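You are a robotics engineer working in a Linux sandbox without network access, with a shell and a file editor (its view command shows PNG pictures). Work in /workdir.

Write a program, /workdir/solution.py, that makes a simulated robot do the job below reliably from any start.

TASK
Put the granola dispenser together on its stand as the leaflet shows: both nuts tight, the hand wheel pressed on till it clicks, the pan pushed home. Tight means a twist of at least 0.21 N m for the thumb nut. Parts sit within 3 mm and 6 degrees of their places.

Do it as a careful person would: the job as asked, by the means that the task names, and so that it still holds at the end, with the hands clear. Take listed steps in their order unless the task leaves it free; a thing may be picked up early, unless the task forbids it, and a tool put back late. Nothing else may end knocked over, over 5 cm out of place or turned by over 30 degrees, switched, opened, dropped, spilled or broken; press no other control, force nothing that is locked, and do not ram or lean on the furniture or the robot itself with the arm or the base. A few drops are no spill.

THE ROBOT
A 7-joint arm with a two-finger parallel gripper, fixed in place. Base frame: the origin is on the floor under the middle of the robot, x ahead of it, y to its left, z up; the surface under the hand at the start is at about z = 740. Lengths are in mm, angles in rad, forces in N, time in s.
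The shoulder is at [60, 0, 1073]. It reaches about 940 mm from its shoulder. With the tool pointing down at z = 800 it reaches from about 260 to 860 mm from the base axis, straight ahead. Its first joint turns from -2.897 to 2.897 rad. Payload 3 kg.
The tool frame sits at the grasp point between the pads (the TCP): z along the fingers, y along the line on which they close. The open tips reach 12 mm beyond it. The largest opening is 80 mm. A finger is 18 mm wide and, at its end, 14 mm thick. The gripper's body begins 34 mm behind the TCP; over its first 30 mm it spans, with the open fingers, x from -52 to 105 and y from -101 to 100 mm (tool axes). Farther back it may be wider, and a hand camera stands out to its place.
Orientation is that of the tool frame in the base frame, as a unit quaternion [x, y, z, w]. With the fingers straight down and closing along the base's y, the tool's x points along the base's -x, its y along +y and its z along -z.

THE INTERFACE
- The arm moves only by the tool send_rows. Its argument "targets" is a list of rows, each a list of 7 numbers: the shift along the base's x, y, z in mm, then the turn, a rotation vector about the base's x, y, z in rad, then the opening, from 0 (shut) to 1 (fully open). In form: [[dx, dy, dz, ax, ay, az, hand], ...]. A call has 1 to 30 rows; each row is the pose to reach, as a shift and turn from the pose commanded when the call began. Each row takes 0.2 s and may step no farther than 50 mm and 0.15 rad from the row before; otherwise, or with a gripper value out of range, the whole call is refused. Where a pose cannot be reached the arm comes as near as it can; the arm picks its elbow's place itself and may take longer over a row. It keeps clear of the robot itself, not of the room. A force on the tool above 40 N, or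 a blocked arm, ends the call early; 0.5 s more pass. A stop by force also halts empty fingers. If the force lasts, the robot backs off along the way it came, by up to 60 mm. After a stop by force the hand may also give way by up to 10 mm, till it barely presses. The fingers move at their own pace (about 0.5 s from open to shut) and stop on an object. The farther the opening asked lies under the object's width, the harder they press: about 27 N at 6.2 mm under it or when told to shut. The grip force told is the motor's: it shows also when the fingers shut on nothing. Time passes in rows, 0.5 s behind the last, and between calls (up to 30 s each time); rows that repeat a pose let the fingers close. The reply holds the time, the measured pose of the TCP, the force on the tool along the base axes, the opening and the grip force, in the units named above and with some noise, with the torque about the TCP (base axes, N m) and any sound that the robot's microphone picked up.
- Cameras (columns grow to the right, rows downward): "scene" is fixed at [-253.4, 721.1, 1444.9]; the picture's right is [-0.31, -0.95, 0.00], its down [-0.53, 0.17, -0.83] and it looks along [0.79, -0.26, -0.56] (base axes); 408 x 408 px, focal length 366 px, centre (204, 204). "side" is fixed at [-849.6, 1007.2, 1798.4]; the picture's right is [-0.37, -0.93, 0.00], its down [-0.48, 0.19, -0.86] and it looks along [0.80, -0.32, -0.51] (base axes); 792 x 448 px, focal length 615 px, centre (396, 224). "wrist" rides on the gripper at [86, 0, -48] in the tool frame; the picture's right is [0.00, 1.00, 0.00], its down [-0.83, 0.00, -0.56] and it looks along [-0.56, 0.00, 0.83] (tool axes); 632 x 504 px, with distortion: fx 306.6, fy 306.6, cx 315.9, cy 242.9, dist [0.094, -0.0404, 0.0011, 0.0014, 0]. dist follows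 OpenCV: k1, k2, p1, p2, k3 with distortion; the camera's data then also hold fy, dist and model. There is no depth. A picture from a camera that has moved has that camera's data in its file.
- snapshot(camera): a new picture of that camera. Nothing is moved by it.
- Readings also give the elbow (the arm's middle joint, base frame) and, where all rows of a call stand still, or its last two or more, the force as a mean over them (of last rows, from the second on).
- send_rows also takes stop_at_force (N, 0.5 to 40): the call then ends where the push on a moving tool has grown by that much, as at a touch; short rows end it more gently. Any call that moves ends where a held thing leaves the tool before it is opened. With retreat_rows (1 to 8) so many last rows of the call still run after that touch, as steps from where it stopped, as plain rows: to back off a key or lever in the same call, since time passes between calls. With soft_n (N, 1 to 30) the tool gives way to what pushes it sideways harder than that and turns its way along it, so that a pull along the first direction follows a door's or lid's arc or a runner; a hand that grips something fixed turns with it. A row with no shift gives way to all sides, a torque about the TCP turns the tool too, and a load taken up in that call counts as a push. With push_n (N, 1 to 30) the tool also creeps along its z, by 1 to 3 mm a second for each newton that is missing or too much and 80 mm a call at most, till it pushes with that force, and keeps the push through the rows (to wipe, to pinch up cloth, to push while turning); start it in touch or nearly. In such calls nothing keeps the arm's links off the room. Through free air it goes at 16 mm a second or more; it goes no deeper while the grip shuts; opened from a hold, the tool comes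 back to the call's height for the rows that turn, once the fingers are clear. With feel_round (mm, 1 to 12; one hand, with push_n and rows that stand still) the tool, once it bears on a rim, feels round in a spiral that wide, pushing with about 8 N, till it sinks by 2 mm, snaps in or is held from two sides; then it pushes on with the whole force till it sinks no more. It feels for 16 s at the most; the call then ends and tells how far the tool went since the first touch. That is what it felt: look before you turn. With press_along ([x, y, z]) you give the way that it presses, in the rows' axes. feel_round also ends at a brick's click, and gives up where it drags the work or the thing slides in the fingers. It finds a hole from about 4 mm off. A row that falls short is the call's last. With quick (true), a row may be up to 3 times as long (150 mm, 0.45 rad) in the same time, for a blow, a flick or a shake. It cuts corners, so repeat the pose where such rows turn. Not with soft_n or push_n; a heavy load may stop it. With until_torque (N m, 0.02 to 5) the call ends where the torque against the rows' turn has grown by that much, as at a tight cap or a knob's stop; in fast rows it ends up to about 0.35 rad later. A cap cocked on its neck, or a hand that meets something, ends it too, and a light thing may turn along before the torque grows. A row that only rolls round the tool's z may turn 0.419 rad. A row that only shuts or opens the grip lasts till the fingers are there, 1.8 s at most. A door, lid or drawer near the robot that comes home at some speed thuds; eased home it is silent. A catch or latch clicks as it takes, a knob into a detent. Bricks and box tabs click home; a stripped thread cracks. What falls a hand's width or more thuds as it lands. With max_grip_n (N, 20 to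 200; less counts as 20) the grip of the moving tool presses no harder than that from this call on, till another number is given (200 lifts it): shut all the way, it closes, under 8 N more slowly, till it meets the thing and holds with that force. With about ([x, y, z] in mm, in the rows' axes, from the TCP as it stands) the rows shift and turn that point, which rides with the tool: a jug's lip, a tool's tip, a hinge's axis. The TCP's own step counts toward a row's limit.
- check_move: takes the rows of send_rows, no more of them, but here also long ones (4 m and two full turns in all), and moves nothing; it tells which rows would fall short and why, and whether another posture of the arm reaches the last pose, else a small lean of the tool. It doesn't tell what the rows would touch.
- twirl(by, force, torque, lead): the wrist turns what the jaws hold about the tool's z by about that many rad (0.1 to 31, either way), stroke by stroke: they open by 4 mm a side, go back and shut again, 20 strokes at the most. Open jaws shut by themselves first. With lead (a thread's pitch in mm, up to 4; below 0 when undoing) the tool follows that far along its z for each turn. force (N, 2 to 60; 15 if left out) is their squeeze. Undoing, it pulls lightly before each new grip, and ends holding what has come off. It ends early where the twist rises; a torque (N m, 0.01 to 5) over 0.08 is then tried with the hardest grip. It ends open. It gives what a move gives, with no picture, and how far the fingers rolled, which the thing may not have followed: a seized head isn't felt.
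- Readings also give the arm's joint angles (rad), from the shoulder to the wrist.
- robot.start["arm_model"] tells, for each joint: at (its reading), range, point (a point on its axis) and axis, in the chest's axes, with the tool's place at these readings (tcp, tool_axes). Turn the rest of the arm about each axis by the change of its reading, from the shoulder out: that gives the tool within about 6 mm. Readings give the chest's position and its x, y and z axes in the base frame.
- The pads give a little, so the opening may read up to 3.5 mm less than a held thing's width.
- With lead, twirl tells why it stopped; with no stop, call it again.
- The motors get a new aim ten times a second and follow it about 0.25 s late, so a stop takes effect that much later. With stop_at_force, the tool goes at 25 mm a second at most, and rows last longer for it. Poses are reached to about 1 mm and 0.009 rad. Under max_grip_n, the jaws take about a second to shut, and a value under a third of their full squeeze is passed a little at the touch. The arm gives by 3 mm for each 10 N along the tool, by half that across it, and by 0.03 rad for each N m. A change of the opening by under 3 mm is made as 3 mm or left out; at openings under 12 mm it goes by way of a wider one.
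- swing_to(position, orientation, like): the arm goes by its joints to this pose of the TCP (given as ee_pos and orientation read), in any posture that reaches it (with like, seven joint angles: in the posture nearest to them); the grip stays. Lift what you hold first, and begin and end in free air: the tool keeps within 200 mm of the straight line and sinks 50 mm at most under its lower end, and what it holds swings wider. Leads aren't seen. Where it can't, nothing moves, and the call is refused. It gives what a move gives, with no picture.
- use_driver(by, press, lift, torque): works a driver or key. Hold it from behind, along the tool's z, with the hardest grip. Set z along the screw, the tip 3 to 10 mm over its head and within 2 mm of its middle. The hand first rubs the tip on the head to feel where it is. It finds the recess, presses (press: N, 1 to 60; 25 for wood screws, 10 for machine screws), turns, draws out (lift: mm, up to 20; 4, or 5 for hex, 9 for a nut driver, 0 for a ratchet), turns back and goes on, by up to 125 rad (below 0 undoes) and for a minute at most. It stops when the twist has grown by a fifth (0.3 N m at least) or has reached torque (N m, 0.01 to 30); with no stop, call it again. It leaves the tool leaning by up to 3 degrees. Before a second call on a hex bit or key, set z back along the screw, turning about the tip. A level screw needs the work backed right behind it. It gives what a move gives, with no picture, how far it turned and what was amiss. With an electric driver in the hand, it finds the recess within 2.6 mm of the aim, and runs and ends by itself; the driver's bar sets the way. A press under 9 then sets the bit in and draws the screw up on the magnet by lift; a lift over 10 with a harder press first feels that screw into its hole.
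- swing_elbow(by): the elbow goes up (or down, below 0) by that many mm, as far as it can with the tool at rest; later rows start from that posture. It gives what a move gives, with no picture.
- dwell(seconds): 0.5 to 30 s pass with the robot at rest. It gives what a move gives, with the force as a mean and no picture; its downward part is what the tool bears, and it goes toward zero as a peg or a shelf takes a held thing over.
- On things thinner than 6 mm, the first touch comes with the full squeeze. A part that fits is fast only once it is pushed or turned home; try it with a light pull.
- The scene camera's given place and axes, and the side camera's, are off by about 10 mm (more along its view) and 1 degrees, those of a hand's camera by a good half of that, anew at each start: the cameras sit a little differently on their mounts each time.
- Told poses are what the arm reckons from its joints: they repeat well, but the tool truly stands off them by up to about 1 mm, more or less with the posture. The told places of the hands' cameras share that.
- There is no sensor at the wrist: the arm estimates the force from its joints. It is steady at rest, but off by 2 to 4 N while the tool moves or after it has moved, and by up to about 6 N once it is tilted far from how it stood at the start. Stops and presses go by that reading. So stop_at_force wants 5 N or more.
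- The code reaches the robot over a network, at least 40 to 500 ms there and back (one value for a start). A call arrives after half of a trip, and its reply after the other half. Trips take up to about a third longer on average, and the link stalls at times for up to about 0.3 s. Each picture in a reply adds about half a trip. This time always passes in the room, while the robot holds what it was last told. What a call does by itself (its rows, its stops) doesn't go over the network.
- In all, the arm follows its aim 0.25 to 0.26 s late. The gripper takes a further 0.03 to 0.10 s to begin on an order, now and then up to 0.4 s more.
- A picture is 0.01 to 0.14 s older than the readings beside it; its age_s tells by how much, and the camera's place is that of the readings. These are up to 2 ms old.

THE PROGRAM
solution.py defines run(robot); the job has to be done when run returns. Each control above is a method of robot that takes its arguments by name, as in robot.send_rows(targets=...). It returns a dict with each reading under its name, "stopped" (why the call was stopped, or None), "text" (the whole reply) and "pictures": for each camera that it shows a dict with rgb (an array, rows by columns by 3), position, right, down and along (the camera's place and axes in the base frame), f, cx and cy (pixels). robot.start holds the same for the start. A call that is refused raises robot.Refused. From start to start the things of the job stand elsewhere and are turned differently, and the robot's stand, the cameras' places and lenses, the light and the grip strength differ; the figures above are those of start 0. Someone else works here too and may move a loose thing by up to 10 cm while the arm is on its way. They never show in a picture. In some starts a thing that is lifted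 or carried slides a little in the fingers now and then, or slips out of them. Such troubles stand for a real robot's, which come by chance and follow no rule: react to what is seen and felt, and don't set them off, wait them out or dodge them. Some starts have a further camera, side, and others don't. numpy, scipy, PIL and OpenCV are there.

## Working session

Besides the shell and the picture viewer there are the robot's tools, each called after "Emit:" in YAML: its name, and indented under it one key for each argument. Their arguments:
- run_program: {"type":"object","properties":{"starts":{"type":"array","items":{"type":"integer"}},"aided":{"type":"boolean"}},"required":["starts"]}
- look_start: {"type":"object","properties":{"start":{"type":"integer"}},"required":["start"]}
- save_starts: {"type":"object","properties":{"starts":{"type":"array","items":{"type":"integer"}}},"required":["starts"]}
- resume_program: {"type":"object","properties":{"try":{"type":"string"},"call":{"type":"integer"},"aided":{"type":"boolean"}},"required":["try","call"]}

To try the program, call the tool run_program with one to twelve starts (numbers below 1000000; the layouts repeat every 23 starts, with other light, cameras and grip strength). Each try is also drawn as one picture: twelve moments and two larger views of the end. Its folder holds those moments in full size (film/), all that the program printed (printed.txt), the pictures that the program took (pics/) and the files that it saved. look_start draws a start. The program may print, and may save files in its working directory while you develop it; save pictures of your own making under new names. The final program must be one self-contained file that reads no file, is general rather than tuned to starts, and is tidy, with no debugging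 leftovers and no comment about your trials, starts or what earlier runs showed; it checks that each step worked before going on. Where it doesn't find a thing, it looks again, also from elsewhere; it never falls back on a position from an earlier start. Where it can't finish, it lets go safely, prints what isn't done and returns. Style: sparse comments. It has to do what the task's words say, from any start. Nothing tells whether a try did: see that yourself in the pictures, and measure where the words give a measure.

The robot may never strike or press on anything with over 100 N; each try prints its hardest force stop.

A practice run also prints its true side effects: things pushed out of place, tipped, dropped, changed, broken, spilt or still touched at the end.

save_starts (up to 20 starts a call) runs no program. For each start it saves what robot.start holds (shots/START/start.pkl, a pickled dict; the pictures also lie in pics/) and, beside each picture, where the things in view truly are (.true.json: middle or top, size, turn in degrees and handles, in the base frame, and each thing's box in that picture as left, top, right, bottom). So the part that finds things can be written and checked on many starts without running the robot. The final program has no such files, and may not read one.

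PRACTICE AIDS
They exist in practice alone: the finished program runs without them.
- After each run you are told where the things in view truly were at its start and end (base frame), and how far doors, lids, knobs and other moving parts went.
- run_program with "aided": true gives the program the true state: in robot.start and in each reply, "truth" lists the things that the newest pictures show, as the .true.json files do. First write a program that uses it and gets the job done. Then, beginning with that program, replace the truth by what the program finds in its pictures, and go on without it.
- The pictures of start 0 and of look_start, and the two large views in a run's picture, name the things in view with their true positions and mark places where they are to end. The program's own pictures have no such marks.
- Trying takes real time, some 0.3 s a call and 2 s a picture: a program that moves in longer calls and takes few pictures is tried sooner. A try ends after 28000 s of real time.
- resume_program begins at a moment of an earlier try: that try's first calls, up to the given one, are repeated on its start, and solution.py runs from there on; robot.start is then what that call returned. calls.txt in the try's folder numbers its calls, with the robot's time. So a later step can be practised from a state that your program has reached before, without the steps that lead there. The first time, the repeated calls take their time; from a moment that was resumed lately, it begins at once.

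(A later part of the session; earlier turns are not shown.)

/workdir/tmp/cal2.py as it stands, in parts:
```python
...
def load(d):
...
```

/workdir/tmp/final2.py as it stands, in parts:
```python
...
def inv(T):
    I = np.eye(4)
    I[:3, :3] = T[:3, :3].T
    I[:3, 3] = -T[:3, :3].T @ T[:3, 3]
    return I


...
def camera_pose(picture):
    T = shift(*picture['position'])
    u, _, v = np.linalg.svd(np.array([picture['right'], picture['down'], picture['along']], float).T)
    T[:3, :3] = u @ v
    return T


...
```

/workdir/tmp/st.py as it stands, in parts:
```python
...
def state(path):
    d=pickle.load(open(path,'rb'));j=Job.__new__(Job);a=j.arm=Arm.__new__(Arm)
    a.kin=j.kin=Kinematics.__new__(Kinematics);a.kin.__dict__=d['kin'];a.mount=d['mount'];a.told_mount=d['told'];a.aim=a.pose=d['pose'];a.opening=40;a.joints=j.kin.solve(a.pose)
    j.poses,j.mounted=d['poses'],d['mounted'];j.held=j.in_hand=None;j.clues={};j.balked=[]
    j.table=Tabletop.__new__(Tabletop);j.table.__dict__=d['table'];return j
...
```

Emit:
run_program:
  starts: [112,113,114,115,116,117,118,119,120,121,122,123]

```text
start 112: the program ran to its end; ended at 1102 s after 458 calls; force stops 0; side effects: none; picture: runs/044_start112/film.png
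truly, at the start (base frame, mm): steel spout middle [456.0, 458.0, 760.0], turned -32.0 degrees; wheel housing middle [259.0, 491.0, 762.0], turned -62.0 degrees; housing cover middle [395.0, 643.0, 760.0], turned -29.0 degrees; paddle wheel middle [514.0, 541.0, 761.0], turned -62.0 degrees; sealing collar middle [655.0, 204.0, 751.0], turned -31.0 degrees; clear hopper middle [815.0, 304.0, 799.0], turned -55.0 degrees; hopper lid middle [900.0, 179.0, 756.0], turned -26.0 degrees; spill pan middle [495.0, 705.0, 748.0], turned 41.0 degrees; granola name tag middle [586.0, 601.0, 764.0], turned -58.0 degrees; thumb nut middle [735.0, 45.0, 747.0], turned -25.0 degrees; thumb nut middle [775.0, -3.0, 747.0], turned -63.0 degrees; black hand wheel middle [745.0, 149.0, 753.0], turned -83.0 degrees
truly, at the end (base frame, mm): steel spout middle [639.0, 400.0, 847.0], turned -77.0 degrees; wheel housing middle [640.0, 399.0, 877.0], turned -44.0 degrees; housing cover middle [640.0, 399.0, 919.0], turned -45.0 degrees; paddle wheel middle [634.0, 393.0, 892.0], turned -45.0 degrees; sealing collar middle [641.0, 400.0, 937.0], turned -16.0 degrees; clear hopper middle [641.0, 400.0, 984.0], turned 1.0 degrees; hopper lid middle [640.0, 399.0, 1048.0], turned -14.0 degrees; spill pan middle [634.0, 394.0, 756.0], turned -45.0 degrees; granola name tag middle [533.0, 418.0, 772.0], turned -45.0 degrees; thumb nut middle [685.0, 354.0, 915.0], turned 138.0 degrees; thumb nut middle [595.0, 445.0, 915.0], turned 109.0 degrees; black hand wheel middle [606.0, 365.0, 892.0], turned -45.0 degrees
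The dispenser is put together.

start 113: the program ran to its end; ended at 975 s after 450 calls; force stops 0; side effects: none; picture: runs/044_start113/film.png
truly, at the start (base frame, mm): steel spout middle [473.0, 346.0, 760.0], turned -73.0 degrees; wheel housing middle [291.0, 585.0, 762.0], turned -66.0 degrees; housing cover middle [397.0, 656.0, 760.0], turned -45.0 degrees; paddle wheel middle [498.0, 551.0, 761.0], turned -40.0 degrees; sealing collar middle [567.0, 174.0, 751.0], turned -67.0 degrees; clear hopper middle [787.0, 302.0, 799.0], turned -47.0 degrees; hopper lid middle [898.0, 168.0, 756.0], turned -48.0 degrees; spill pan middle [492.0, 717.0, 748.0], turned 31.0 degrees; granola name tag middle [613.0, 658.0, 764.0], turned -40.0 degrees; thumb nut middle [724.0, 32.0, 747.0], turned -72.0 degrees; thumb nut middle [810.0, 95.0, 747.0], turned -61.0 degrees; black hand wheel middle [658.0, 116.0, 753.0], turned -55.0 degrees
truly, at the end (base frame, mm): steel spout middle [640.0, 399.0, 847.0], turned -119.0 degrees; wheel housing middle [639.0, 400.0, 877.0], turned -45.0 degrees; housing cover middle [639.0, 400.0, 919.0], turned -45.0 degrees; paddle wheel middle [633.0, 393.0, 892.0], turned -45.0 degrees; sealing collar middle [640.0, 400.0, 937.0], turned -51.0 degrees; clear hopper middle [640.0, 400.0, 984.0], turned -15.0 degrees; hopper lid middle [639.0, 399.0, 1048.0], turned -33.0 degrees; spill pan middle [634.0, 394.0, 756.0], turned -45.0 degrees; granola name tag middle [532.0, 419.0, 772.0], turned -45.0 degrees; thumb nut middle [685.0, 354.0, 915.0], turned 93.0 degrees; thumb nut middle [595.0, 445.0, 915.0], turned 110.0 degrees; black hand wheel middle [606.0, 365.0, 892.0], turned -45.0 degrees
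The dispenser is put together.

start 114: the program ran to its end; ended at 934 s after 424 calls; force stops 0; side effects: none; picture: runs/044_start114/film.png
truly, at the start (base frame, mm): steel spout middle [474.0, 388.0, 760.0], turned -33.0 degrees; wheel housing middle [306.0, 412.0, 762.0], turned -23.0 degrees; housing cover middle [362.0, 595.0, 760.0], turned -70.0 degrees; paddle wheel middle [493.0, 549.0, 761.0], turned -52.0 degrees; sealing collar middle [639.0, 194.0, 751.0], turned -41.0 degrees; clear hopper middle [793.0, 295.0, 799.0], turned -66.0 degrees; hopper lid middle [900.0, 160.0, 756.0], turned -47.0 degrees; spill pan middle [468.0, 734.0, 748.0], turned 56.0 degrees; granola name tag middle [560.0, 628.0, 764.0], turned -43.0 degrees; thumb nut middle [731.0, 78.0, 747.0], turned -59.0 degrees; thumb nut middle [788.0, 48.0, 747.0], turned -39.0 degrees; black hand wheel middle [719.0, 178.0, 753.0], turned -40.0 degrees
truly, at the end (base frame, mm): steel spout middle [639.0, 400.0, 847.0], turned -79.0 degrees; wheel housing middle [640.0, 400.0, 877.0], turned -45.0 degrees; housing cover middle [639.0, 399.0, 919.0], turned -45.0 degrees; paddle wheel middle [634.0, 393.0, 892.0], turned -45.0 degrees; sealing collar middle [639.0, 399.0, 937.0], turned -22.0 degrees; clear hopper middle [639.0, 399.0, 984.0], turned -45.0 degrees; hopper lid middle [639.0, 399.0, 1048.0], turned -32.0 degrees; spill pan middle [634.0, 394.0, 756.0], turned -45.0 degrees; granola name tag middle [533.0, 418.0, 772.0], turned -45.0 degrees; thumb nut middle [685.0, 354.0, 915.0], turned 109.0 degrees; thumb nut middle [595.0, 445.0, 915.0], turned 134.0 degrees; black hand wheel middle [606.0, 365.0, 892.0], turned -45.0 degrees
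The dispenser is put together.

start 115: the program ran to its end; ended at 955 s after 443 calls; force stops 0; side effects: none; picture: runs/044_start115/film.png
truly, at the start (base frame, mm): steel spout middle [435.0, 398.0, 760.0], turned -26.0 degrees; wheel housing middle [292.0, 566.0, 762.0], turned -76.0 degrees; housing cover middle [421.0, 611.0, 760.0], turned -34.0 degrees; paddle wheel middle [531.0, 539.0, 761.0], turned -32.0 degrees; sealing collar middle [629.0, 232.0, 751.0], turned -15.0 degrees; clear hopper middle [782.0, 278.0, 799.0], turned -37.0 degrees; hopper lid middle [887.0, 162.0, 756.0], turned -46.0 degrees; spill pan middle [474.0, 717.0, 748.0], turned 51.0 degrees; granola name tag middle [610.0, 590.0, 764.0], turned -32.0 degrees; thumb nut middle [703.0, 83.0, 747.0], turned -28.0 degrees; thumb nut middle [766.0, 72.0, 747.0], turned -66.0 degrees; black hand wheel middle [635.0, 108.0, 753.0], turned -43.0 degrees
truly, at the end (base frame, mm): steel spout middle [640.0, 400.0, 847.0], turned -71.0 degrees; wheel housing middle [639.0, 399.0, 877.0], turned -45.0 degrees; housing cover middle [640.0, 399.0, 919.0], turned -45.0 degrees; paddle wheel middle [633.0, 393.0, 892.0], turned -44.0 degrees; sealing collar middle [640.0, 400.0, 937.0], turned -11.0 degrees; clear hopper middle [640.0, 400.0, 984.0], turned -30.0 degrees; hopper lid middle [640.0, 399.0, 1048.0], turned -31.0 degrees; spill pan middle [635.0, 394.0, 756.0], turned -45.0 degrees; granola name tag middle [534.0, 418.0, 772.0], turned -45.0 degrees; thumb nut middle [685.0, 354.0, 915.0], turned 143.0 degrees; thumb nut middle [595.0, 445.0, 915.0], turned 102.0 degrees; black hand wheel middle [606.0, 365.0, 892.0], turned -44.0 degrees
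The dispenser is put together.

start 116: the program ran to its end; ended at 1066 s after 420 calls; force stops 0; side effects: none; picture: runs/044_start116/film.png
truly, at the start (base frame, mm): steel spout middle [459.0, 342.0, 760.0], turned -49.0 degrees; wheel housing middle [305.0, 485.0, 762.0], turned -54.0 degrees; housing cover middle [356.0, 621.0, 760.0], turned -30.0 degrees; paddle wheel middle [490.0, 542.0, 761.0], turned -65.0 degrees; sealing collar middle [625.0, 163.0, 751.0], turned -60.0 degrees; clear hopper middle [830.0, 411.0, 799.0], turned -75.0 degrees; hopper lid middle [923.0, 214.0, 756.0], turned -76.0 degrees; spill pan middle [507.0, 698.0, 748.0], turned 45.0 degrees; granola name tag middle [620.0, 575.0, 764.0], turned -26.0 degrees; thumb nut middle [725.0, 45.0, 747.0], turned -54.0 degrees; thumb nut middle [808.0, 121.0, 747.0], turned -21.0 degrees; black hand wheel middle [671.0, 100.0, 753.0], turned -68.0 degrees
truly, at the end (base frame, mm): steel spout middle [640.0, 399.0, 847.0], turned -93.0 degrees; wheel housing middle [640.0, 400.0, 877.0], turned -45.0 degrees; housing cover middle [640.0, 400.0, 919.0], turned -45.0 degrees; paddle wheel middle [633.0, 393.0, 892.0], turned -44.0 degrees; sealing collar middle [639.0, 400.0, 937.0], turned -45.0 degrees; clear hopper middle [639.0, 400.0, 984.0], turned -89.0 degrees; hopper lid middle [639.0, 400.0, 1048.0], turned 43.0 degrees; spill pan middle [634.0, 394.0, 756.0], turned -45.0 degrees; granola name tag middle [533.0, 418.0, 772.0], turned -45.0 degrees; thumb nut middle [685.0, 354.0, 915.0], turned 114.0 degrees; thumb nut middle [595.0, 445.0, 915.0], turned 133.0 degrees; black hand wheel middle [606.0, 365.0, 892.0], turned 136.0 degrees
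The dispenser is put together.

start 117: the program ran to its end; ended at 923 s after 423 calls; force stops 0; side effects: none; picture: runs/044_start117/film.png
truly, at the start (base frame, mm): steel spout middle [433.0, 429.0, 760.0], turned -48.0 degrees; wheel housing middle [327.0, 537.0, 762.0], turned -51.0 degrees; housing cover middle [397.0, 633.0, 760.0], turned -45.0 degrees; paddle wheel middle [488.0, 540.0, 761.0], turned -31.0 degrees; sealing collar middle [533.0, 183.0, 751.0], turned -8.0 degrees; clear hopper middle [817.0, 342.0, 799.0], turned -16.0 degrees; hopper lid middle [913.0, 217.0, 756.0], turned -32.0 degrees; spill pan middle [476.0, 719.0, 748.0], turned 58.0 degrees; granola name tag middle [566.0, 615.0, 764.0], turned -73.0 degrees; thumb nut middle [702.0, 83.0, 747.0], turned -66.0 degrees; thumb nut middle [838.0, 115.0, 747.0], turned -46.0 degrees; black hand wheel middle [695.0, 228.0, 753.0], turned -82.0 degrees
truly, at the end (base frame, mm): steel spout middle [640.0, 400.0, 847.0], turned -93.0 degrees; wheel housing middle [640.0, 400.0, 877.0], turned -45.0 degrees; housing cover middle [640.0, 399.0, 919.0], turned -46.0 degrees; paddle wheel middle [633.0, 394.0, 892.0], turned -45.0 degrees; sealing collar middle [640.0, 400.0, 937.0], turned 6.0 degrees; clear hopper middle [640.0, 399.0, 984.0], turned 75.0 degrees; hopper lid middle [639.0, 400.0, 1048.0], turned 88.0 degrees; spill pan middle [634.0, 394.0, 756.0], turned -45.0 degrees; granola name tag middle [533.0, 418.0, 772.0], turned -45.0 degrees; thumb nut middle [685.0, 354.0, 915.0], turned 100.0 degrees; thumb nut middle [595.0, 445.0, 915.0], turned 111.0 degrees; black hand wheel middle [606.0, 366.0, 892.0], turned -45.0 degrees
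The dispenser is put together.

start 118: the program ran to its end; ended at 972 s after 472 calls; force stops 0; side effects: none; picture: runs/044_start118/film.png
truly, at the start (base frame, mm): steel spout middle [428.0, 416.0, 760.0], turned -54.0 degrees; wheel housing middle [336.0, 573.0, 762.0], turned -57.0 degrees; housing cover middle [406.0, 640.0, 760.0], turned -45.0 degrees; paddle wheel middle [516.0, 534.0, 761.0], turned -28.0 degrees; sealing collar middle [591.0, 272.0, 751.0], turned -36.0 degrees; clear hopper middle [785.0, 292.0, 799.0], turned -58.0 degrees; hopper lid middle [910.0, 175.0, 756.0], turned -41.0 degrees; spill pan middle [487.0, 689.0, 748.0], turned 43.0 degrees; granola name tag middle [594.0, 592.0, 764.0], turned -33.0 degrees; thumb nut middle [659.0, 137.0, 747.0], turned -65.0 degrees; thumb nut middle [759.0, 82.0, 747.0], turned -44.0 degrees; black hand wheel middle [735.0, 164.0, 753.0], turned -32.0 degrees
truly, at the end (base frame, mm): steel spout middle [639.0, 400.0, 847.0], turned -99.0 degrees; wheel housing middle [640.0, 400.0, 877.0], turned -45.0 degrees; housing cover middle [640.0, 400.0, 919.0], turned -45.0 degrees; paddle wheel middle [634.0, 393.0, 892.0], turned -44.0 degrees; sealing collar middle [640.0, 401.0, 937.0], turned -36.0 degrees; clear hopper middle [640.0, 400.0, 984.0], turned -50.0 degrees; hopper lid middle [640.0, 400.0, 1048.0], turned -26.0 degrees; spill pan middle [634.0, 394.0, 756.0], turned -45.0 degrees; granola name tag middle [532.0, 419.0, 772.0], turned -46.0 degrees; thumb nut middle [595.0, 445.0, 915.0], turned 103.0 degrees; thumb nut middle [685.0, 354.0, 915.0], turned 121.0 degrees; black hand wheel middle [607.0, 365.0, 892.0], turned -44.0 degrees
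The dispenser is put together.

start 119: the program ran to its end; ended at 939 s after 436 calls; force stops 0; side effects: none; picture: runs/044_start119/film.png
truly, at the start (base frame, mm): steel spout middle [387.0, 418.0, 760.0], turned -27.0 degrees; wheel housing middle [335.0, 546.0, 762.0], turned -42.0 degrees; housing cover middle [413.0, 618.0, 760.0], turned -37.0 degrees; paddle wheel middle [516.0, 542.0, 761.0], turned -40.0 degrees; sealing collar middle [684.0, 230.0, 751.0], turned -46.0 degrees; clear hopper middle [778.0, 300.0, 799.0], turned -49.0 degrees; hopper lid middle [900.0, 237.0, 756.0], turned -50.0 degrees; spill pan middle [483.0, 698.0, 748.0], turned 51.0 degrees; granola name tag middle [598.0, 598.0, 764.0], turned -71.0 degrees; thumb nut middle [657.0, 87.0, 747.0], turned -71.0 degrees; thumb nut middle [814.0, 111.0, 747.0], turned -38.0 degrees; black hand wheel middle [691.0, 142.0, 753.0], turned -44.0 degrees
truly, at the end (base frame, mm): steel spout middle [640.0, 400.0, 847.0], turned -72.0 degrees; wheel housing middle [639.0, 400.0, 877.0], turned -45.0 degrees; housing cover middle [639.0, 399.0, 919.0], turned -45.0 degrees; paddle wheel middle [633.0, 393.0, 892.0], turned -45.0 degrees; sealing collar middle [640.0, 400.0, 937.0], turned -91.0 degrees; clear hopper middle [639.0, 400.0, 984.0], turned -31.0 degrees; hopper lid middle [639.0, 399.0, 1048.0], turned 85.0 degrees; spill pan middle [635.0, 393.0, 756.0], turned -45.0 degrees; granola name tag middle [533.0, 419.0, 772.0], turned -45.0 degrees; thumb nut middle [685.0, 354.0, 915.0], turned 86.0 degrees; thumb nut middle [595.0, 445.0, 915.0], turned 118.0 degrees; black hand wheel middle [605.0, 366.0, 892.0], turned -45.0 degrees
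The dispenser is put together.

start 120: the program ran to its end; ended at 938 s after 419 calls; force stops 0; side effects: none; picture: runs/044_start120/film.png
truly, at the start (base frame, mm): steel spout middle [448.0, 407.0, 760.0], turned -21.0 degrees; wheel housing middle [280.0, 550.0, 762.0], turned -9.0 degrees; housing cover middle [383.0, 639.0, 760.0], turned -59.0 degrees; paddle wheel middle [511.0, 538.0, 761.0], turned -40.0 degrees; sealing collar middle [630.0, 234.0, 751.0], turned -18.0 degrees; clear hopper middle [779.0, 274.0, 799.0], turned -35.0 degrees; hopper lid middle [895.0, 195.0, 756.0], turned -54.0 degrees; spill pan middle [486.0, 704.0, 748.0], turned 44.0 degrees; granola name tag middle [635.0, 572.0, 764.0], turned -34.0 degrees; thumb nut middle [681.0, 54.0, 747.0], turned -10.0 degrees; thumb nut middle [850.0, 89.0, 747.0], turned -34.0 degrees; black hand wheel middle [660.0, 156.0, 753.0], turned -62.0 degrees
truly, at the end (base frame, mm): steel spout middle [639.0, 400.0, 847.0], turned -66.0 degrees; wheel housing middle [639.0, 400.0, 877.0], turned -45.0 degrees; housing cover middle [640.0, 399.0, 919.0], turned -45.0 degrees; paddle wheel middle [633.0, 394.0, 892.0], turned -45.0 degrees; sealing collar middle [638.0, 399.0, 937.0], turned -15.0 degrees; clear hopper middle [638.0, 399.0, 984.0], turned -29.0 degrees; hopper lid middle [638.0, 401.0, 1048.0], turned -39.0 degrees; spill pan middle [634.0, 394.0, 756.0], turned -45.0 degrees; granola name tag middle [533.0, 418.0, 772.0], turned -45.0 degrees; thumb nut middle [685.0, 354.0, 915.0], turned 162.0 degrees; thumb nut middle [595.0, 445.0, 915.0], turned 139.0 degrees; black hand wheel middle [606.0, 366.0, 892.0], turned -45.0 degrees
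The dispenser is put together.

start 121: the program ran to its end; ended at 1038 s after 424 calls; force stops 0; side effects: none; picture: runs/044_start121/film.png
truly, at the start (base frame, mm): steel spout middle [560.0, 102.0, 760.0], turned -61.0 degrees; wheel housing middle [611.0, 344.0, 762.0], turned -117.0 degrees; housing cover middle [732.0, 358.0, 760.0], turned -93.0 degrees; paddle wheel middle [735.0, 232.0, 761.0], turned -89.0 degrees; sealing collar middle [512.0, -54.0, 751.0], turned -56.0 degrees; clear hopper middle [867.0, -159.0, 799.0], turned -80.0 degrees; hopper lid middle [797.0, -316.0, 756.0], turned -81.0 degrees; spill pan middle [832.0, 395.0, 748.0], turned 0.0 degrees; granola name tag middle [841.0, 242.0, 764.0], turned -87.0 degrees; thumb nut middle [514.0, -246.0, 747.0], turned -81.0 degrees; thumb nut middle [523.0, -319.0, 747.0], turned -65.0 degrees; black hand wheel middle [631.0, -201.0, 753.0], turned -125.0 degrees
truly, at the end (base frame, mm): steel spout middle [735.0, 30.0, 847.0], turned -31.0 degrees; wheel housing middle [735.0, 30.0, 877.0], turned -90.0 degrees; housing cover middle [735.0, 29.0, 919.0], turned -90.0 degrees; paddle wheel middle [726.0, 30.0, 892.0], turned -89.0 degrees; sealing collar middle [735.0, 30.0, 937.0], turned -56.0 degrees; clear hopper middle [735.0, 31.0, 984.0], turned 0.0 degrees; hopper lid middle [735.0, 31.0, 1048.0], turned -50.0 degrees; spill pan middle [727.0, 30.0, 756.0], turned -90.0 degrees; granola name tag middle [672.0, 120.0, 772.0], turned -90.0 degrees; thumb nut middle [735.0, -34.0, 915.0], turned 77.0 degrees; thumb nut middle [735.0, 94.0, 915.0], turned 89.0 degrees; black hand wheel middle [687.0, 30.0, 892.0], turned 91.0 degrees
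The dispenser is put together.

start 122: the program ran to its end; ended at 986 s after 413 calls; force stops 0; side effects: none; picture: runs/044_start122/film.png
truly, at the start (base frame, mm): steel spout middle [392.0, 379.0, 760.0], turned -16.0 degrees; wheel housing middle [311.0, 584.0, 762.0], turned -25.0 degrees; housing cover middle [406.0, 640.0, 760.0], turned -45.0 degrees; paddle wheel middle [494.0, 536.0, 761.0], turned -35.0 degrees; sealing collar middle [544.0, 253.0, 751.0], turned -38.0 degrees; clear hopper middle [837.0, 368.0, 799.0], turned -76.0 degrees; hopper lid middle [897.0, 189.0, 756.0], turned -65.0 degrees; spill pan middle [478.0, 706.0, 748.0], turned 40.0 degrees; granola name tag middle [583.0, 590.0, 764.0], turned -24.0 degrees; thumb nut middle [730.0, 26.0, 747.0], turned -30.0 degrees; thumb nut middle [851.0, 79.0, 747.0], turned -27.0 degrees; black hand wheel middle [682.0, 114.0, 753.0], turned -36.0 degrees
truly, at the end (base frame, mm): steel spout middle [639.0, 400.0, 847.0], turned -61.0 degrees; wheel housing middle [640.0, 400.0, 877.0], turned -45.0 degrees; housing cover middle [640.0, 400.0, 919.0], turned -45.0 degrees; paddle wheel middle [633.0, 394.0, 892.0], turned -45.0 degrees; sealing collar middle [639.0, 401.0, 937.0], turned -39.0 degrees; clear hopper middle [639.0, 401.0, 984.0], turned -74.0 degrees; hopper lid middle [638.0, 401.0, 1048.0], turned -50.0 degrees; spill pan middle [634.0, 394.0, 756.0], turned -45.0 degrees; granola name tag middle [533.0, 418.0, 772.0], turned -45.0 degrees; thumb nut middle [685.0, 354.0, 915.0], turned 133.0 degrees; thumb nut middle [595.0, 445.0, 915.0], turned 142.0 degrees; black hand wheel middle [606.0, 367.0, 892.0], turned -45.0 degrees
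The dispenser is put together.

start 123: the program ran to its end; ended at 1067 s after 460 calls; force stops 0; side effects: none; picture: runs/044_start123/film.png
truly, at the start (base frame, mm): steel spout middle [447.0, 386.0, 760.0], turned -16.0 degrees; wheel housing middle [296.0, 446.0, 762.0], turned -16.0 degrees; housing cover middle [415.0, 638.0, 760.0], turned -47.0 degrees; paddle wheel middle [485.0, 542.0, 761.0], turned -41.0 degrees; sealing collar middle [610.0, 203.0, 751.0], turned -46.0 degrees; clear hopper middle [775.0, 291.0, 799.0], turned -49.0 degrees; hopper lid middle [905.0, 205.0, 756.0], turned -71.0 degrees; spill pan middle [491.0, 702.0, 748.0], turned 39.0 degrees; granola name tag middle [640.0, 616.0, 764.0], turned -32.0 degrees; thumb nut middle [709.0, 99.0, 747.0], turned -41.0 degrees; thumb nut middle [783.0, 74.0, 747.0], turned -37.0 degrees; black hand wheel middle [692.0, 174.0, 753.0], turned -73.0 degrees
truly, at the end (base frame, mm): steel spout middle [640.0, 400.0, 847.0], turned -61.0 degrees; wheel housing middle [640.0, 400.0, 877.0], turned -45.0 degrees; housing cover middle [639.0, 400.0, 919.0], turned -45.0 degrees; paddle wheel middle [633.0, 394.0, 892.0], turned -45.0 degrees; sealing collar middle [640.0, 400.0, 937.0], turned -31.0 degrees; clear hopper middle [640.0, 400.0, 984.0], turned -55.0 degrees; hopper lid middle [640.0, 401.0, 1048.0], turned 64.0 degrees; spill pan middle [634.0, 394.0, 756.0], turned -45.0 degrees; granola name tag middle [532.0, 419.0, 772.0], turned -45.0 degrees; thumb nut middle [685.0, 354.0, 915.0], turned 113.0 degrees; thumb nut middle [595.0, 445.0, 915.0], turned 131.0 degrees; black hand wheel middle [606.0, 366.0, 892.0], turned -45.0 degrees
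The dispenser is put together.
```

```bash
cd /workdir; head -5 runs/044_start112/calls.txt | cut -c1-250; ls runs/044_start112; for d in runs/044_*; do echo "$d slips=$(grep -c 'left the tool' $d/calls.txt) thud=$(grep -ci thud $d/calls.txt) click=$(grep -ciE 'click|snap' $d/calls.txt | head -1) crack=$(grep -ci crack $d/calls.txt)"; done; grep -hoE "heard[^;]*" runs/044_*/calls.txt | sort | uniq -c | sort -rn | head
```

```text
1 1.9 s send_rows
2 2.1 s snapshot
3 4.5 s send_rows
4 4.8 s snapshot
5 7.2 s send_rows
calls.txt
film
film.png
pics
printed.txt
solution.py
runs/044_start112 slips=0 thud=0 click=76 crack=0
runs/044_start113 slips=0 thud=0 click=70 crack=0
runs/044_start114 slips=0 thud=0 click=69 crack=0
runs/044_start115 slips=0 thud=0 click=69 crack=0
runs/044_start116 slips=0 thud=0 click=68 crack=0
runs/044_start117 slips=0 thud=0 click=69 crack=0
runs/044_start118 slips=0 thud=0 click=75 crack=0
runs/044_start119 slips=0 thud=0 click=75 crack=0
runs/044_start120 slips=0 thud=0 click=71 crack=0
runs/044_start121 slips=0 thud=0 click=75 crack=0
runs/044_start122 slips=0 thud=0 click=68 crack=0
runs/044_start123 slips=0 thud=0 click=76 crack=0
```

View /workdir/runs/044_start116/film.png

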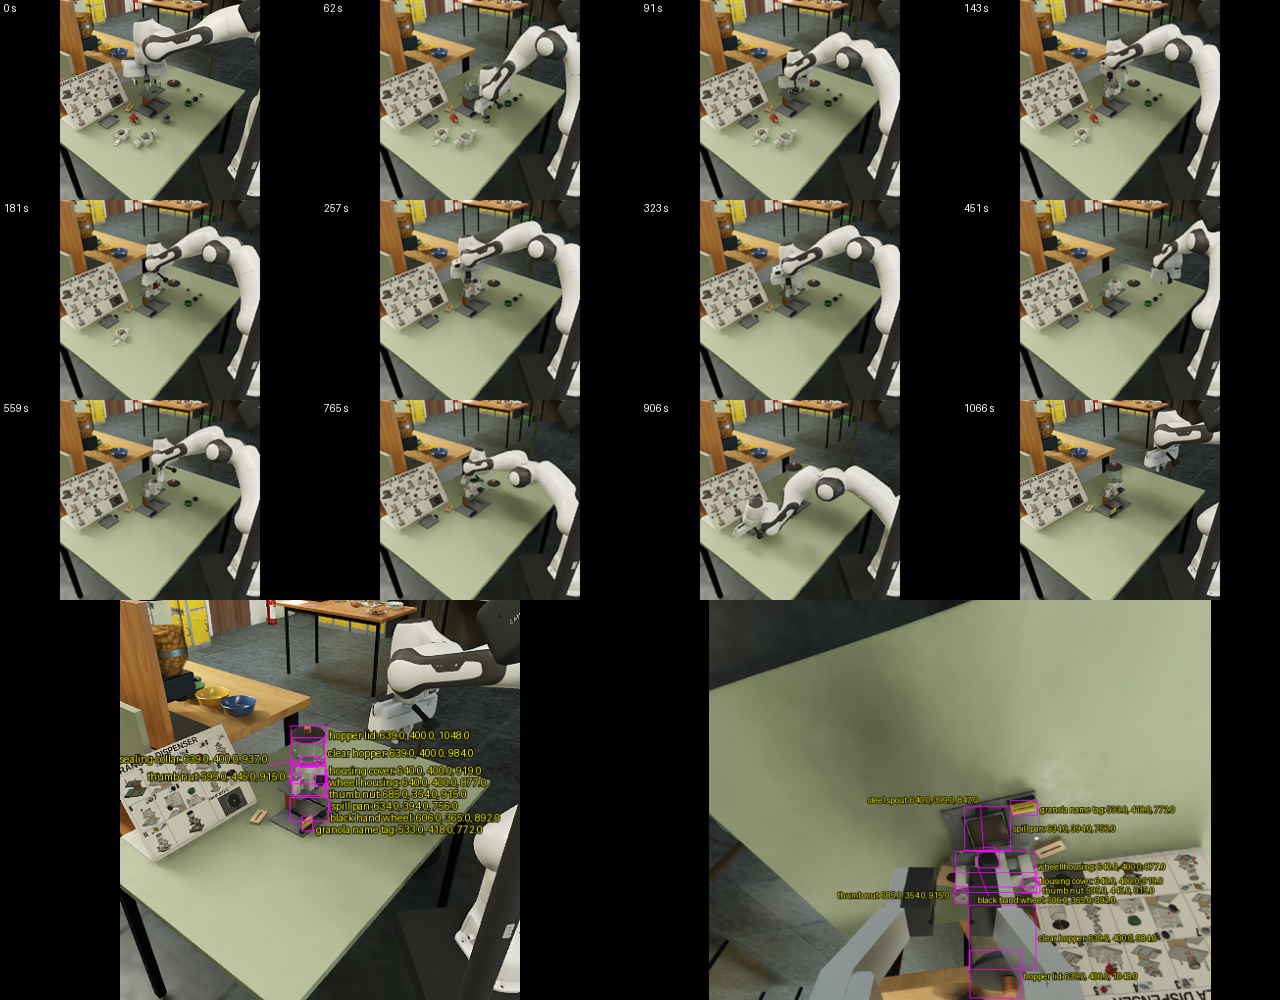

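```bash
cd /workdir; cat runs/044_start112/printed.txt; cat > tmp/q5.py <<'E'
exec(open('/workdir/tmp/st.py').read())
j=state('/workdir/runs/041_start210/state_survey.pkl')
for d in sorted(glob.glob('/workdir/runs/044_*')):
    c=np.array([735,30]) if '121' in d else np.array([640,400]);s=''
    for f in sorted(glob.glob(d+'/pics/*wrist.json'))[8:]:
        p=json.load(open(f));C=camera_pose(p);T=C@inv(j.arm.told_mount);P=T[:3,3]
        far=np.linalg.norm(P[:2]-c)>135
        s+=f" {f.split('/')[-1][:3]}{'T' if P[2]<900 else 'V'}({P[0]:.0f},{P[1]:.0f})" if far else '.'
    print(d[-3:],s)
E
python3 tmp/q5.py
```

```text
The dispenser is put together.
112  022T(454,456)... 046T(258,490)... 077T(512,540)... 100T(394,643)... 123T(773,-4)........ 217T(734,44)........ 323T(764,115)... 343T(654,203)... 363T(792,258)... 383T(869,170)... 406T(433,729) 416T(484,612) 427V(392,609) 429V(526,648) 431V(598,590) 434V(365,346) 436V(361,419) 438V(432,350) 441T(390,356)... 472T(556,582) 484T(531,600).....
113  024T(471,346)... 048T(295,575)... 073T(504,558)... 096T(396,656)... 121T(809,96)........ 212T(723,33)......... 339T(695,126)... 359T(565,174)... 379T(785,251)... 400T(868,160)... 423T(497,665) 433T(492,592)... 466T(590,632) 476T(521,658).....
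114  022T(474,387)... 045T(305,412)... 071T(501,554)... 094T(363,594)... 120T(786,47)........ 218T(730,78)........ 313T(738,144)... 334T(638,194)... 354T(800,244)... 376T(870,152)... 397T(404,745) 408T(380,679)... 438T(542,610) 449T(521,614).....
115  024T(434,399)... 048T(295,557)... 074T(536,550).... 105T(421,613)... 126T(765,74)........ 238T(701,84)........ 341T(673,110)... 363T(628,235)... 383T(800,233)... 403T(862,157)... 423T(499,673) 435T(499,611)... 465T(571,615).....
116  024T(458,341)... 049T(304,485)... 074T(498,545)... 097T(355,621)... 120T(806,121)........ 219T(723,45)........ 312T(704,119)... 334T(624,163)....... 376T(885,204)... 399T(446,722) 410T(497,609)... 446T(578,595).....
117  021T(433,430)... 047T(335,529)... 073T(493,549)... 096T(397,633)... 122T(837,116)........ 217T(701,84)........ 306T(714,196)... 328T(533,184)... 348T(772,318)... 370T(875,208)... 393T(414,732) 403T(487,585)... 435T(541,609) 445T(526,602).. 465T(501,394)..
118  023T(426,416)... 048T(340,565)... 073T(523,552)... 096T(405,640)... 119T(657,138)........ 216T(757,82)......... 356T(753,132)... 379T(589,272)... 400T(800,244)... 420T(878,168) 422V(825,212) 424V(853,100) 426V(763,140) 428V(765,150) 430V(790,38) 434T(833,105)... 454T(429,717) 465T(519,604)... 497T(554,617).....
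119  022T(387,418)... 048T(343,540)... 074T(523,551)... 096T(413,618)... 118T(813,110)........ 216T(656,87)........ 308T(724,123) 311T(671,159) 313T(670,124) 315V(620,134) 317T(618,171) 320T(619,137) 323T(667,128)... 344T(684,231)... 363T(787,251)... 385T(861,237)... 407T(423,719) 418T(505,592)... 448T(574,590) 459T(548,602).. 476T(482,382)..
120  021T(446,406)... 045T(278,551)... 071T(516,545)... 094T(382,638)... 120T(847,89)........ 213T(679,55)........ 305T(686,129)... 327T(629,233)... 347T(798,228)... 369T(863,187)... 389T(496,661) 395V(404,690) 397V(487,635) 401T(512,661) 412T(503,589)... 442T(593,595).....
121  022T(559,102)... 047T(606,334)... 073T(743,232)... 096T(732,356) 098V(648,374) 100V(699,278) 103V(658,318) 105V(636,432) 107V(696,340) 111T(720,410)... 135T(522,-320)........ 225T(513,-247)........ 313T(667,-211)... 333T(511,-54)... 353T(816,-168)... 373T(786,-311)... 396T(802,345) 406T(736,374)... 439T(815,240) 449T(783,291).. 468T(590,103)..
122  026T(390,379)... 051T(310,585)... 077T(498,544)... 101T(406,640)... 124T(849,80)........ 219T(728,26)........ 312T(708,143)... 334T(543,254)... 354T(785,391)... 374T(866,182)... 396T(418,734) 406T(490,588)... 439T(539,609).....
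123  027T(446,386) 029T(399,379) 032T(446,338) 035V(392,324) 037T(336,334) 040T(385,295) 044T(384,342)... 068T(295,446)... 092T(490,550)... 115T(414,637)... 138T(782,75)......... 252T(708,100)........ 350T(711,142)... 371T(609,204)... 391T(797,245)... 412T(865,206)... 434T(505,652) 446T(502,584)... 475T(624,595) 485T(555,632).....
```

```bash
cd /workdir; cat > tmp/q6.py <<'E'
import cv2,numpy as np
L=[(112,416),(112,427),(112,441),(120,389),(120,395),(120,401),(118,420),(119,308),(121,96),(123,27),(117,465),(119,476)]
ims=[]
for s,n in L:
    im=cv2.resize(cv2.imread(f'/workdir/runs/044_start{s}/pics/{n:03d}_wrist.png')[::-1,::-1],(420,335),interpolation=cv2.INTER_AREA)
    cv2.putText(im,f'{s}:{n}',(5,325),0,0.7,(0,0,255),2);ims.append(im)
cv2.imwrite('/workdir/tmp/a.png',np.vstack([np.hstack(ims[i:i+3]) for i in range(0,12,3)]))
E
python3 tmp/q6.py; cmp solution.py runs/044_start112/solution.py && echo same; python3 - <<'E'
import ast,re,collections
s=open('/workdir/solution.py').read();t=ast.parse(s)
w=collections.Counter(re.findall(r'\w+',s))
print('unused:',[n.name for n in ast.walk(t) if isinstance(n,(ast.FunctionDef,ast.ClassDef)) and w[n.name]<2]+[n.id for n in ast.walk(t) if isinstance(n,ast.Name) and n.id.isupper() and w[n.id]<2])
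E
grep -nE "^\s*# [^-]" solution.py
```

```text
same
unused: []
255:# Each frame lies under the part's middle; the stand's x points to its right, its y to its back.
331:# How far from upright a part that has fallen may come to rest, in degrees about its x.
336:# The tag and the hopper wait in wooden blocks, this far above the table.
525:# Log red/green, log blue/green and log brightness against the table's: means, then spreads.
535:# The patch by which a thing is spotted: colour, height and radius.
791:    # The true pose accounts for the most edges. The pan's inner ones, which tell its top, are faint.
1462:# Holds by which a thing that can't be taken where it stands is slid over the table.
1472:# Where a part that lies badly may be pinched: point, the axis along which the fingers shut, and width.
1490:# How far tipped, in degrees, it may be let go: it then settles upright, on its side or on its head.
1502:# Where each part is first put: the pan is set between its rails and slid home from there.
1506:# How far from its seat a part begins to go in.
1510:# How high a part that is hard to see in the fingers may seem to stand, for each time that it was pressed home.
1513:# The force with which a part that sits tight is pressed home.
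1612:                # A part that stays tipped is best taken again with its top towards the robot.
```

View /workdir/tmp/a.png

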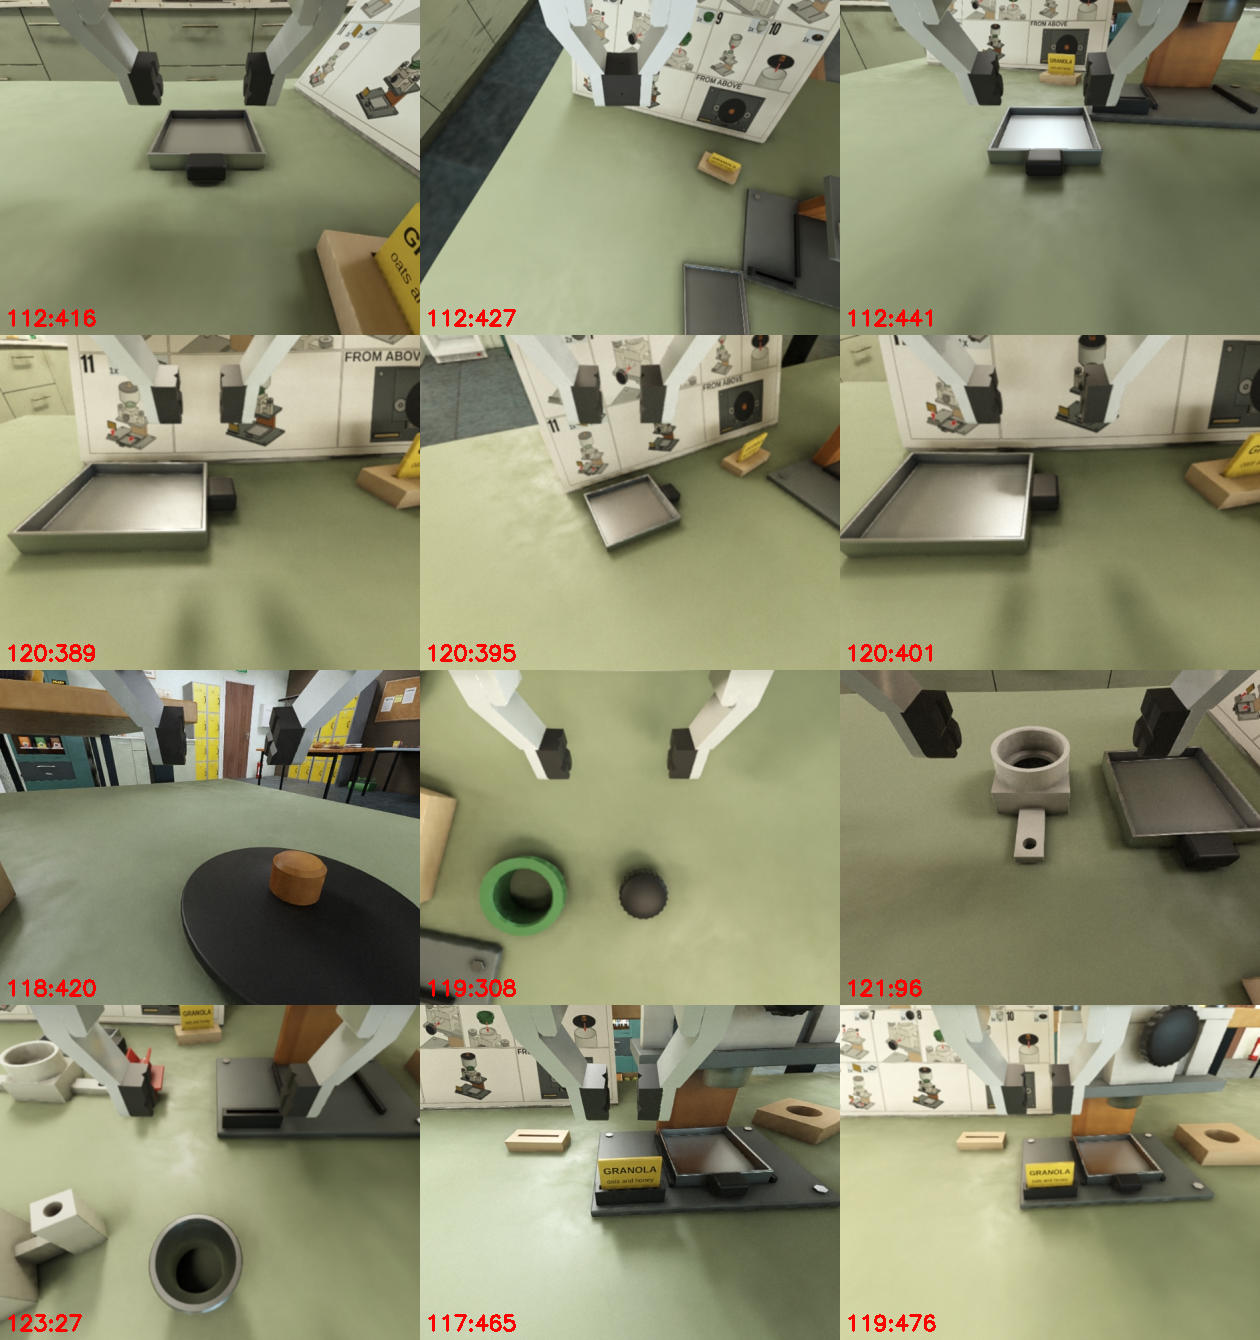

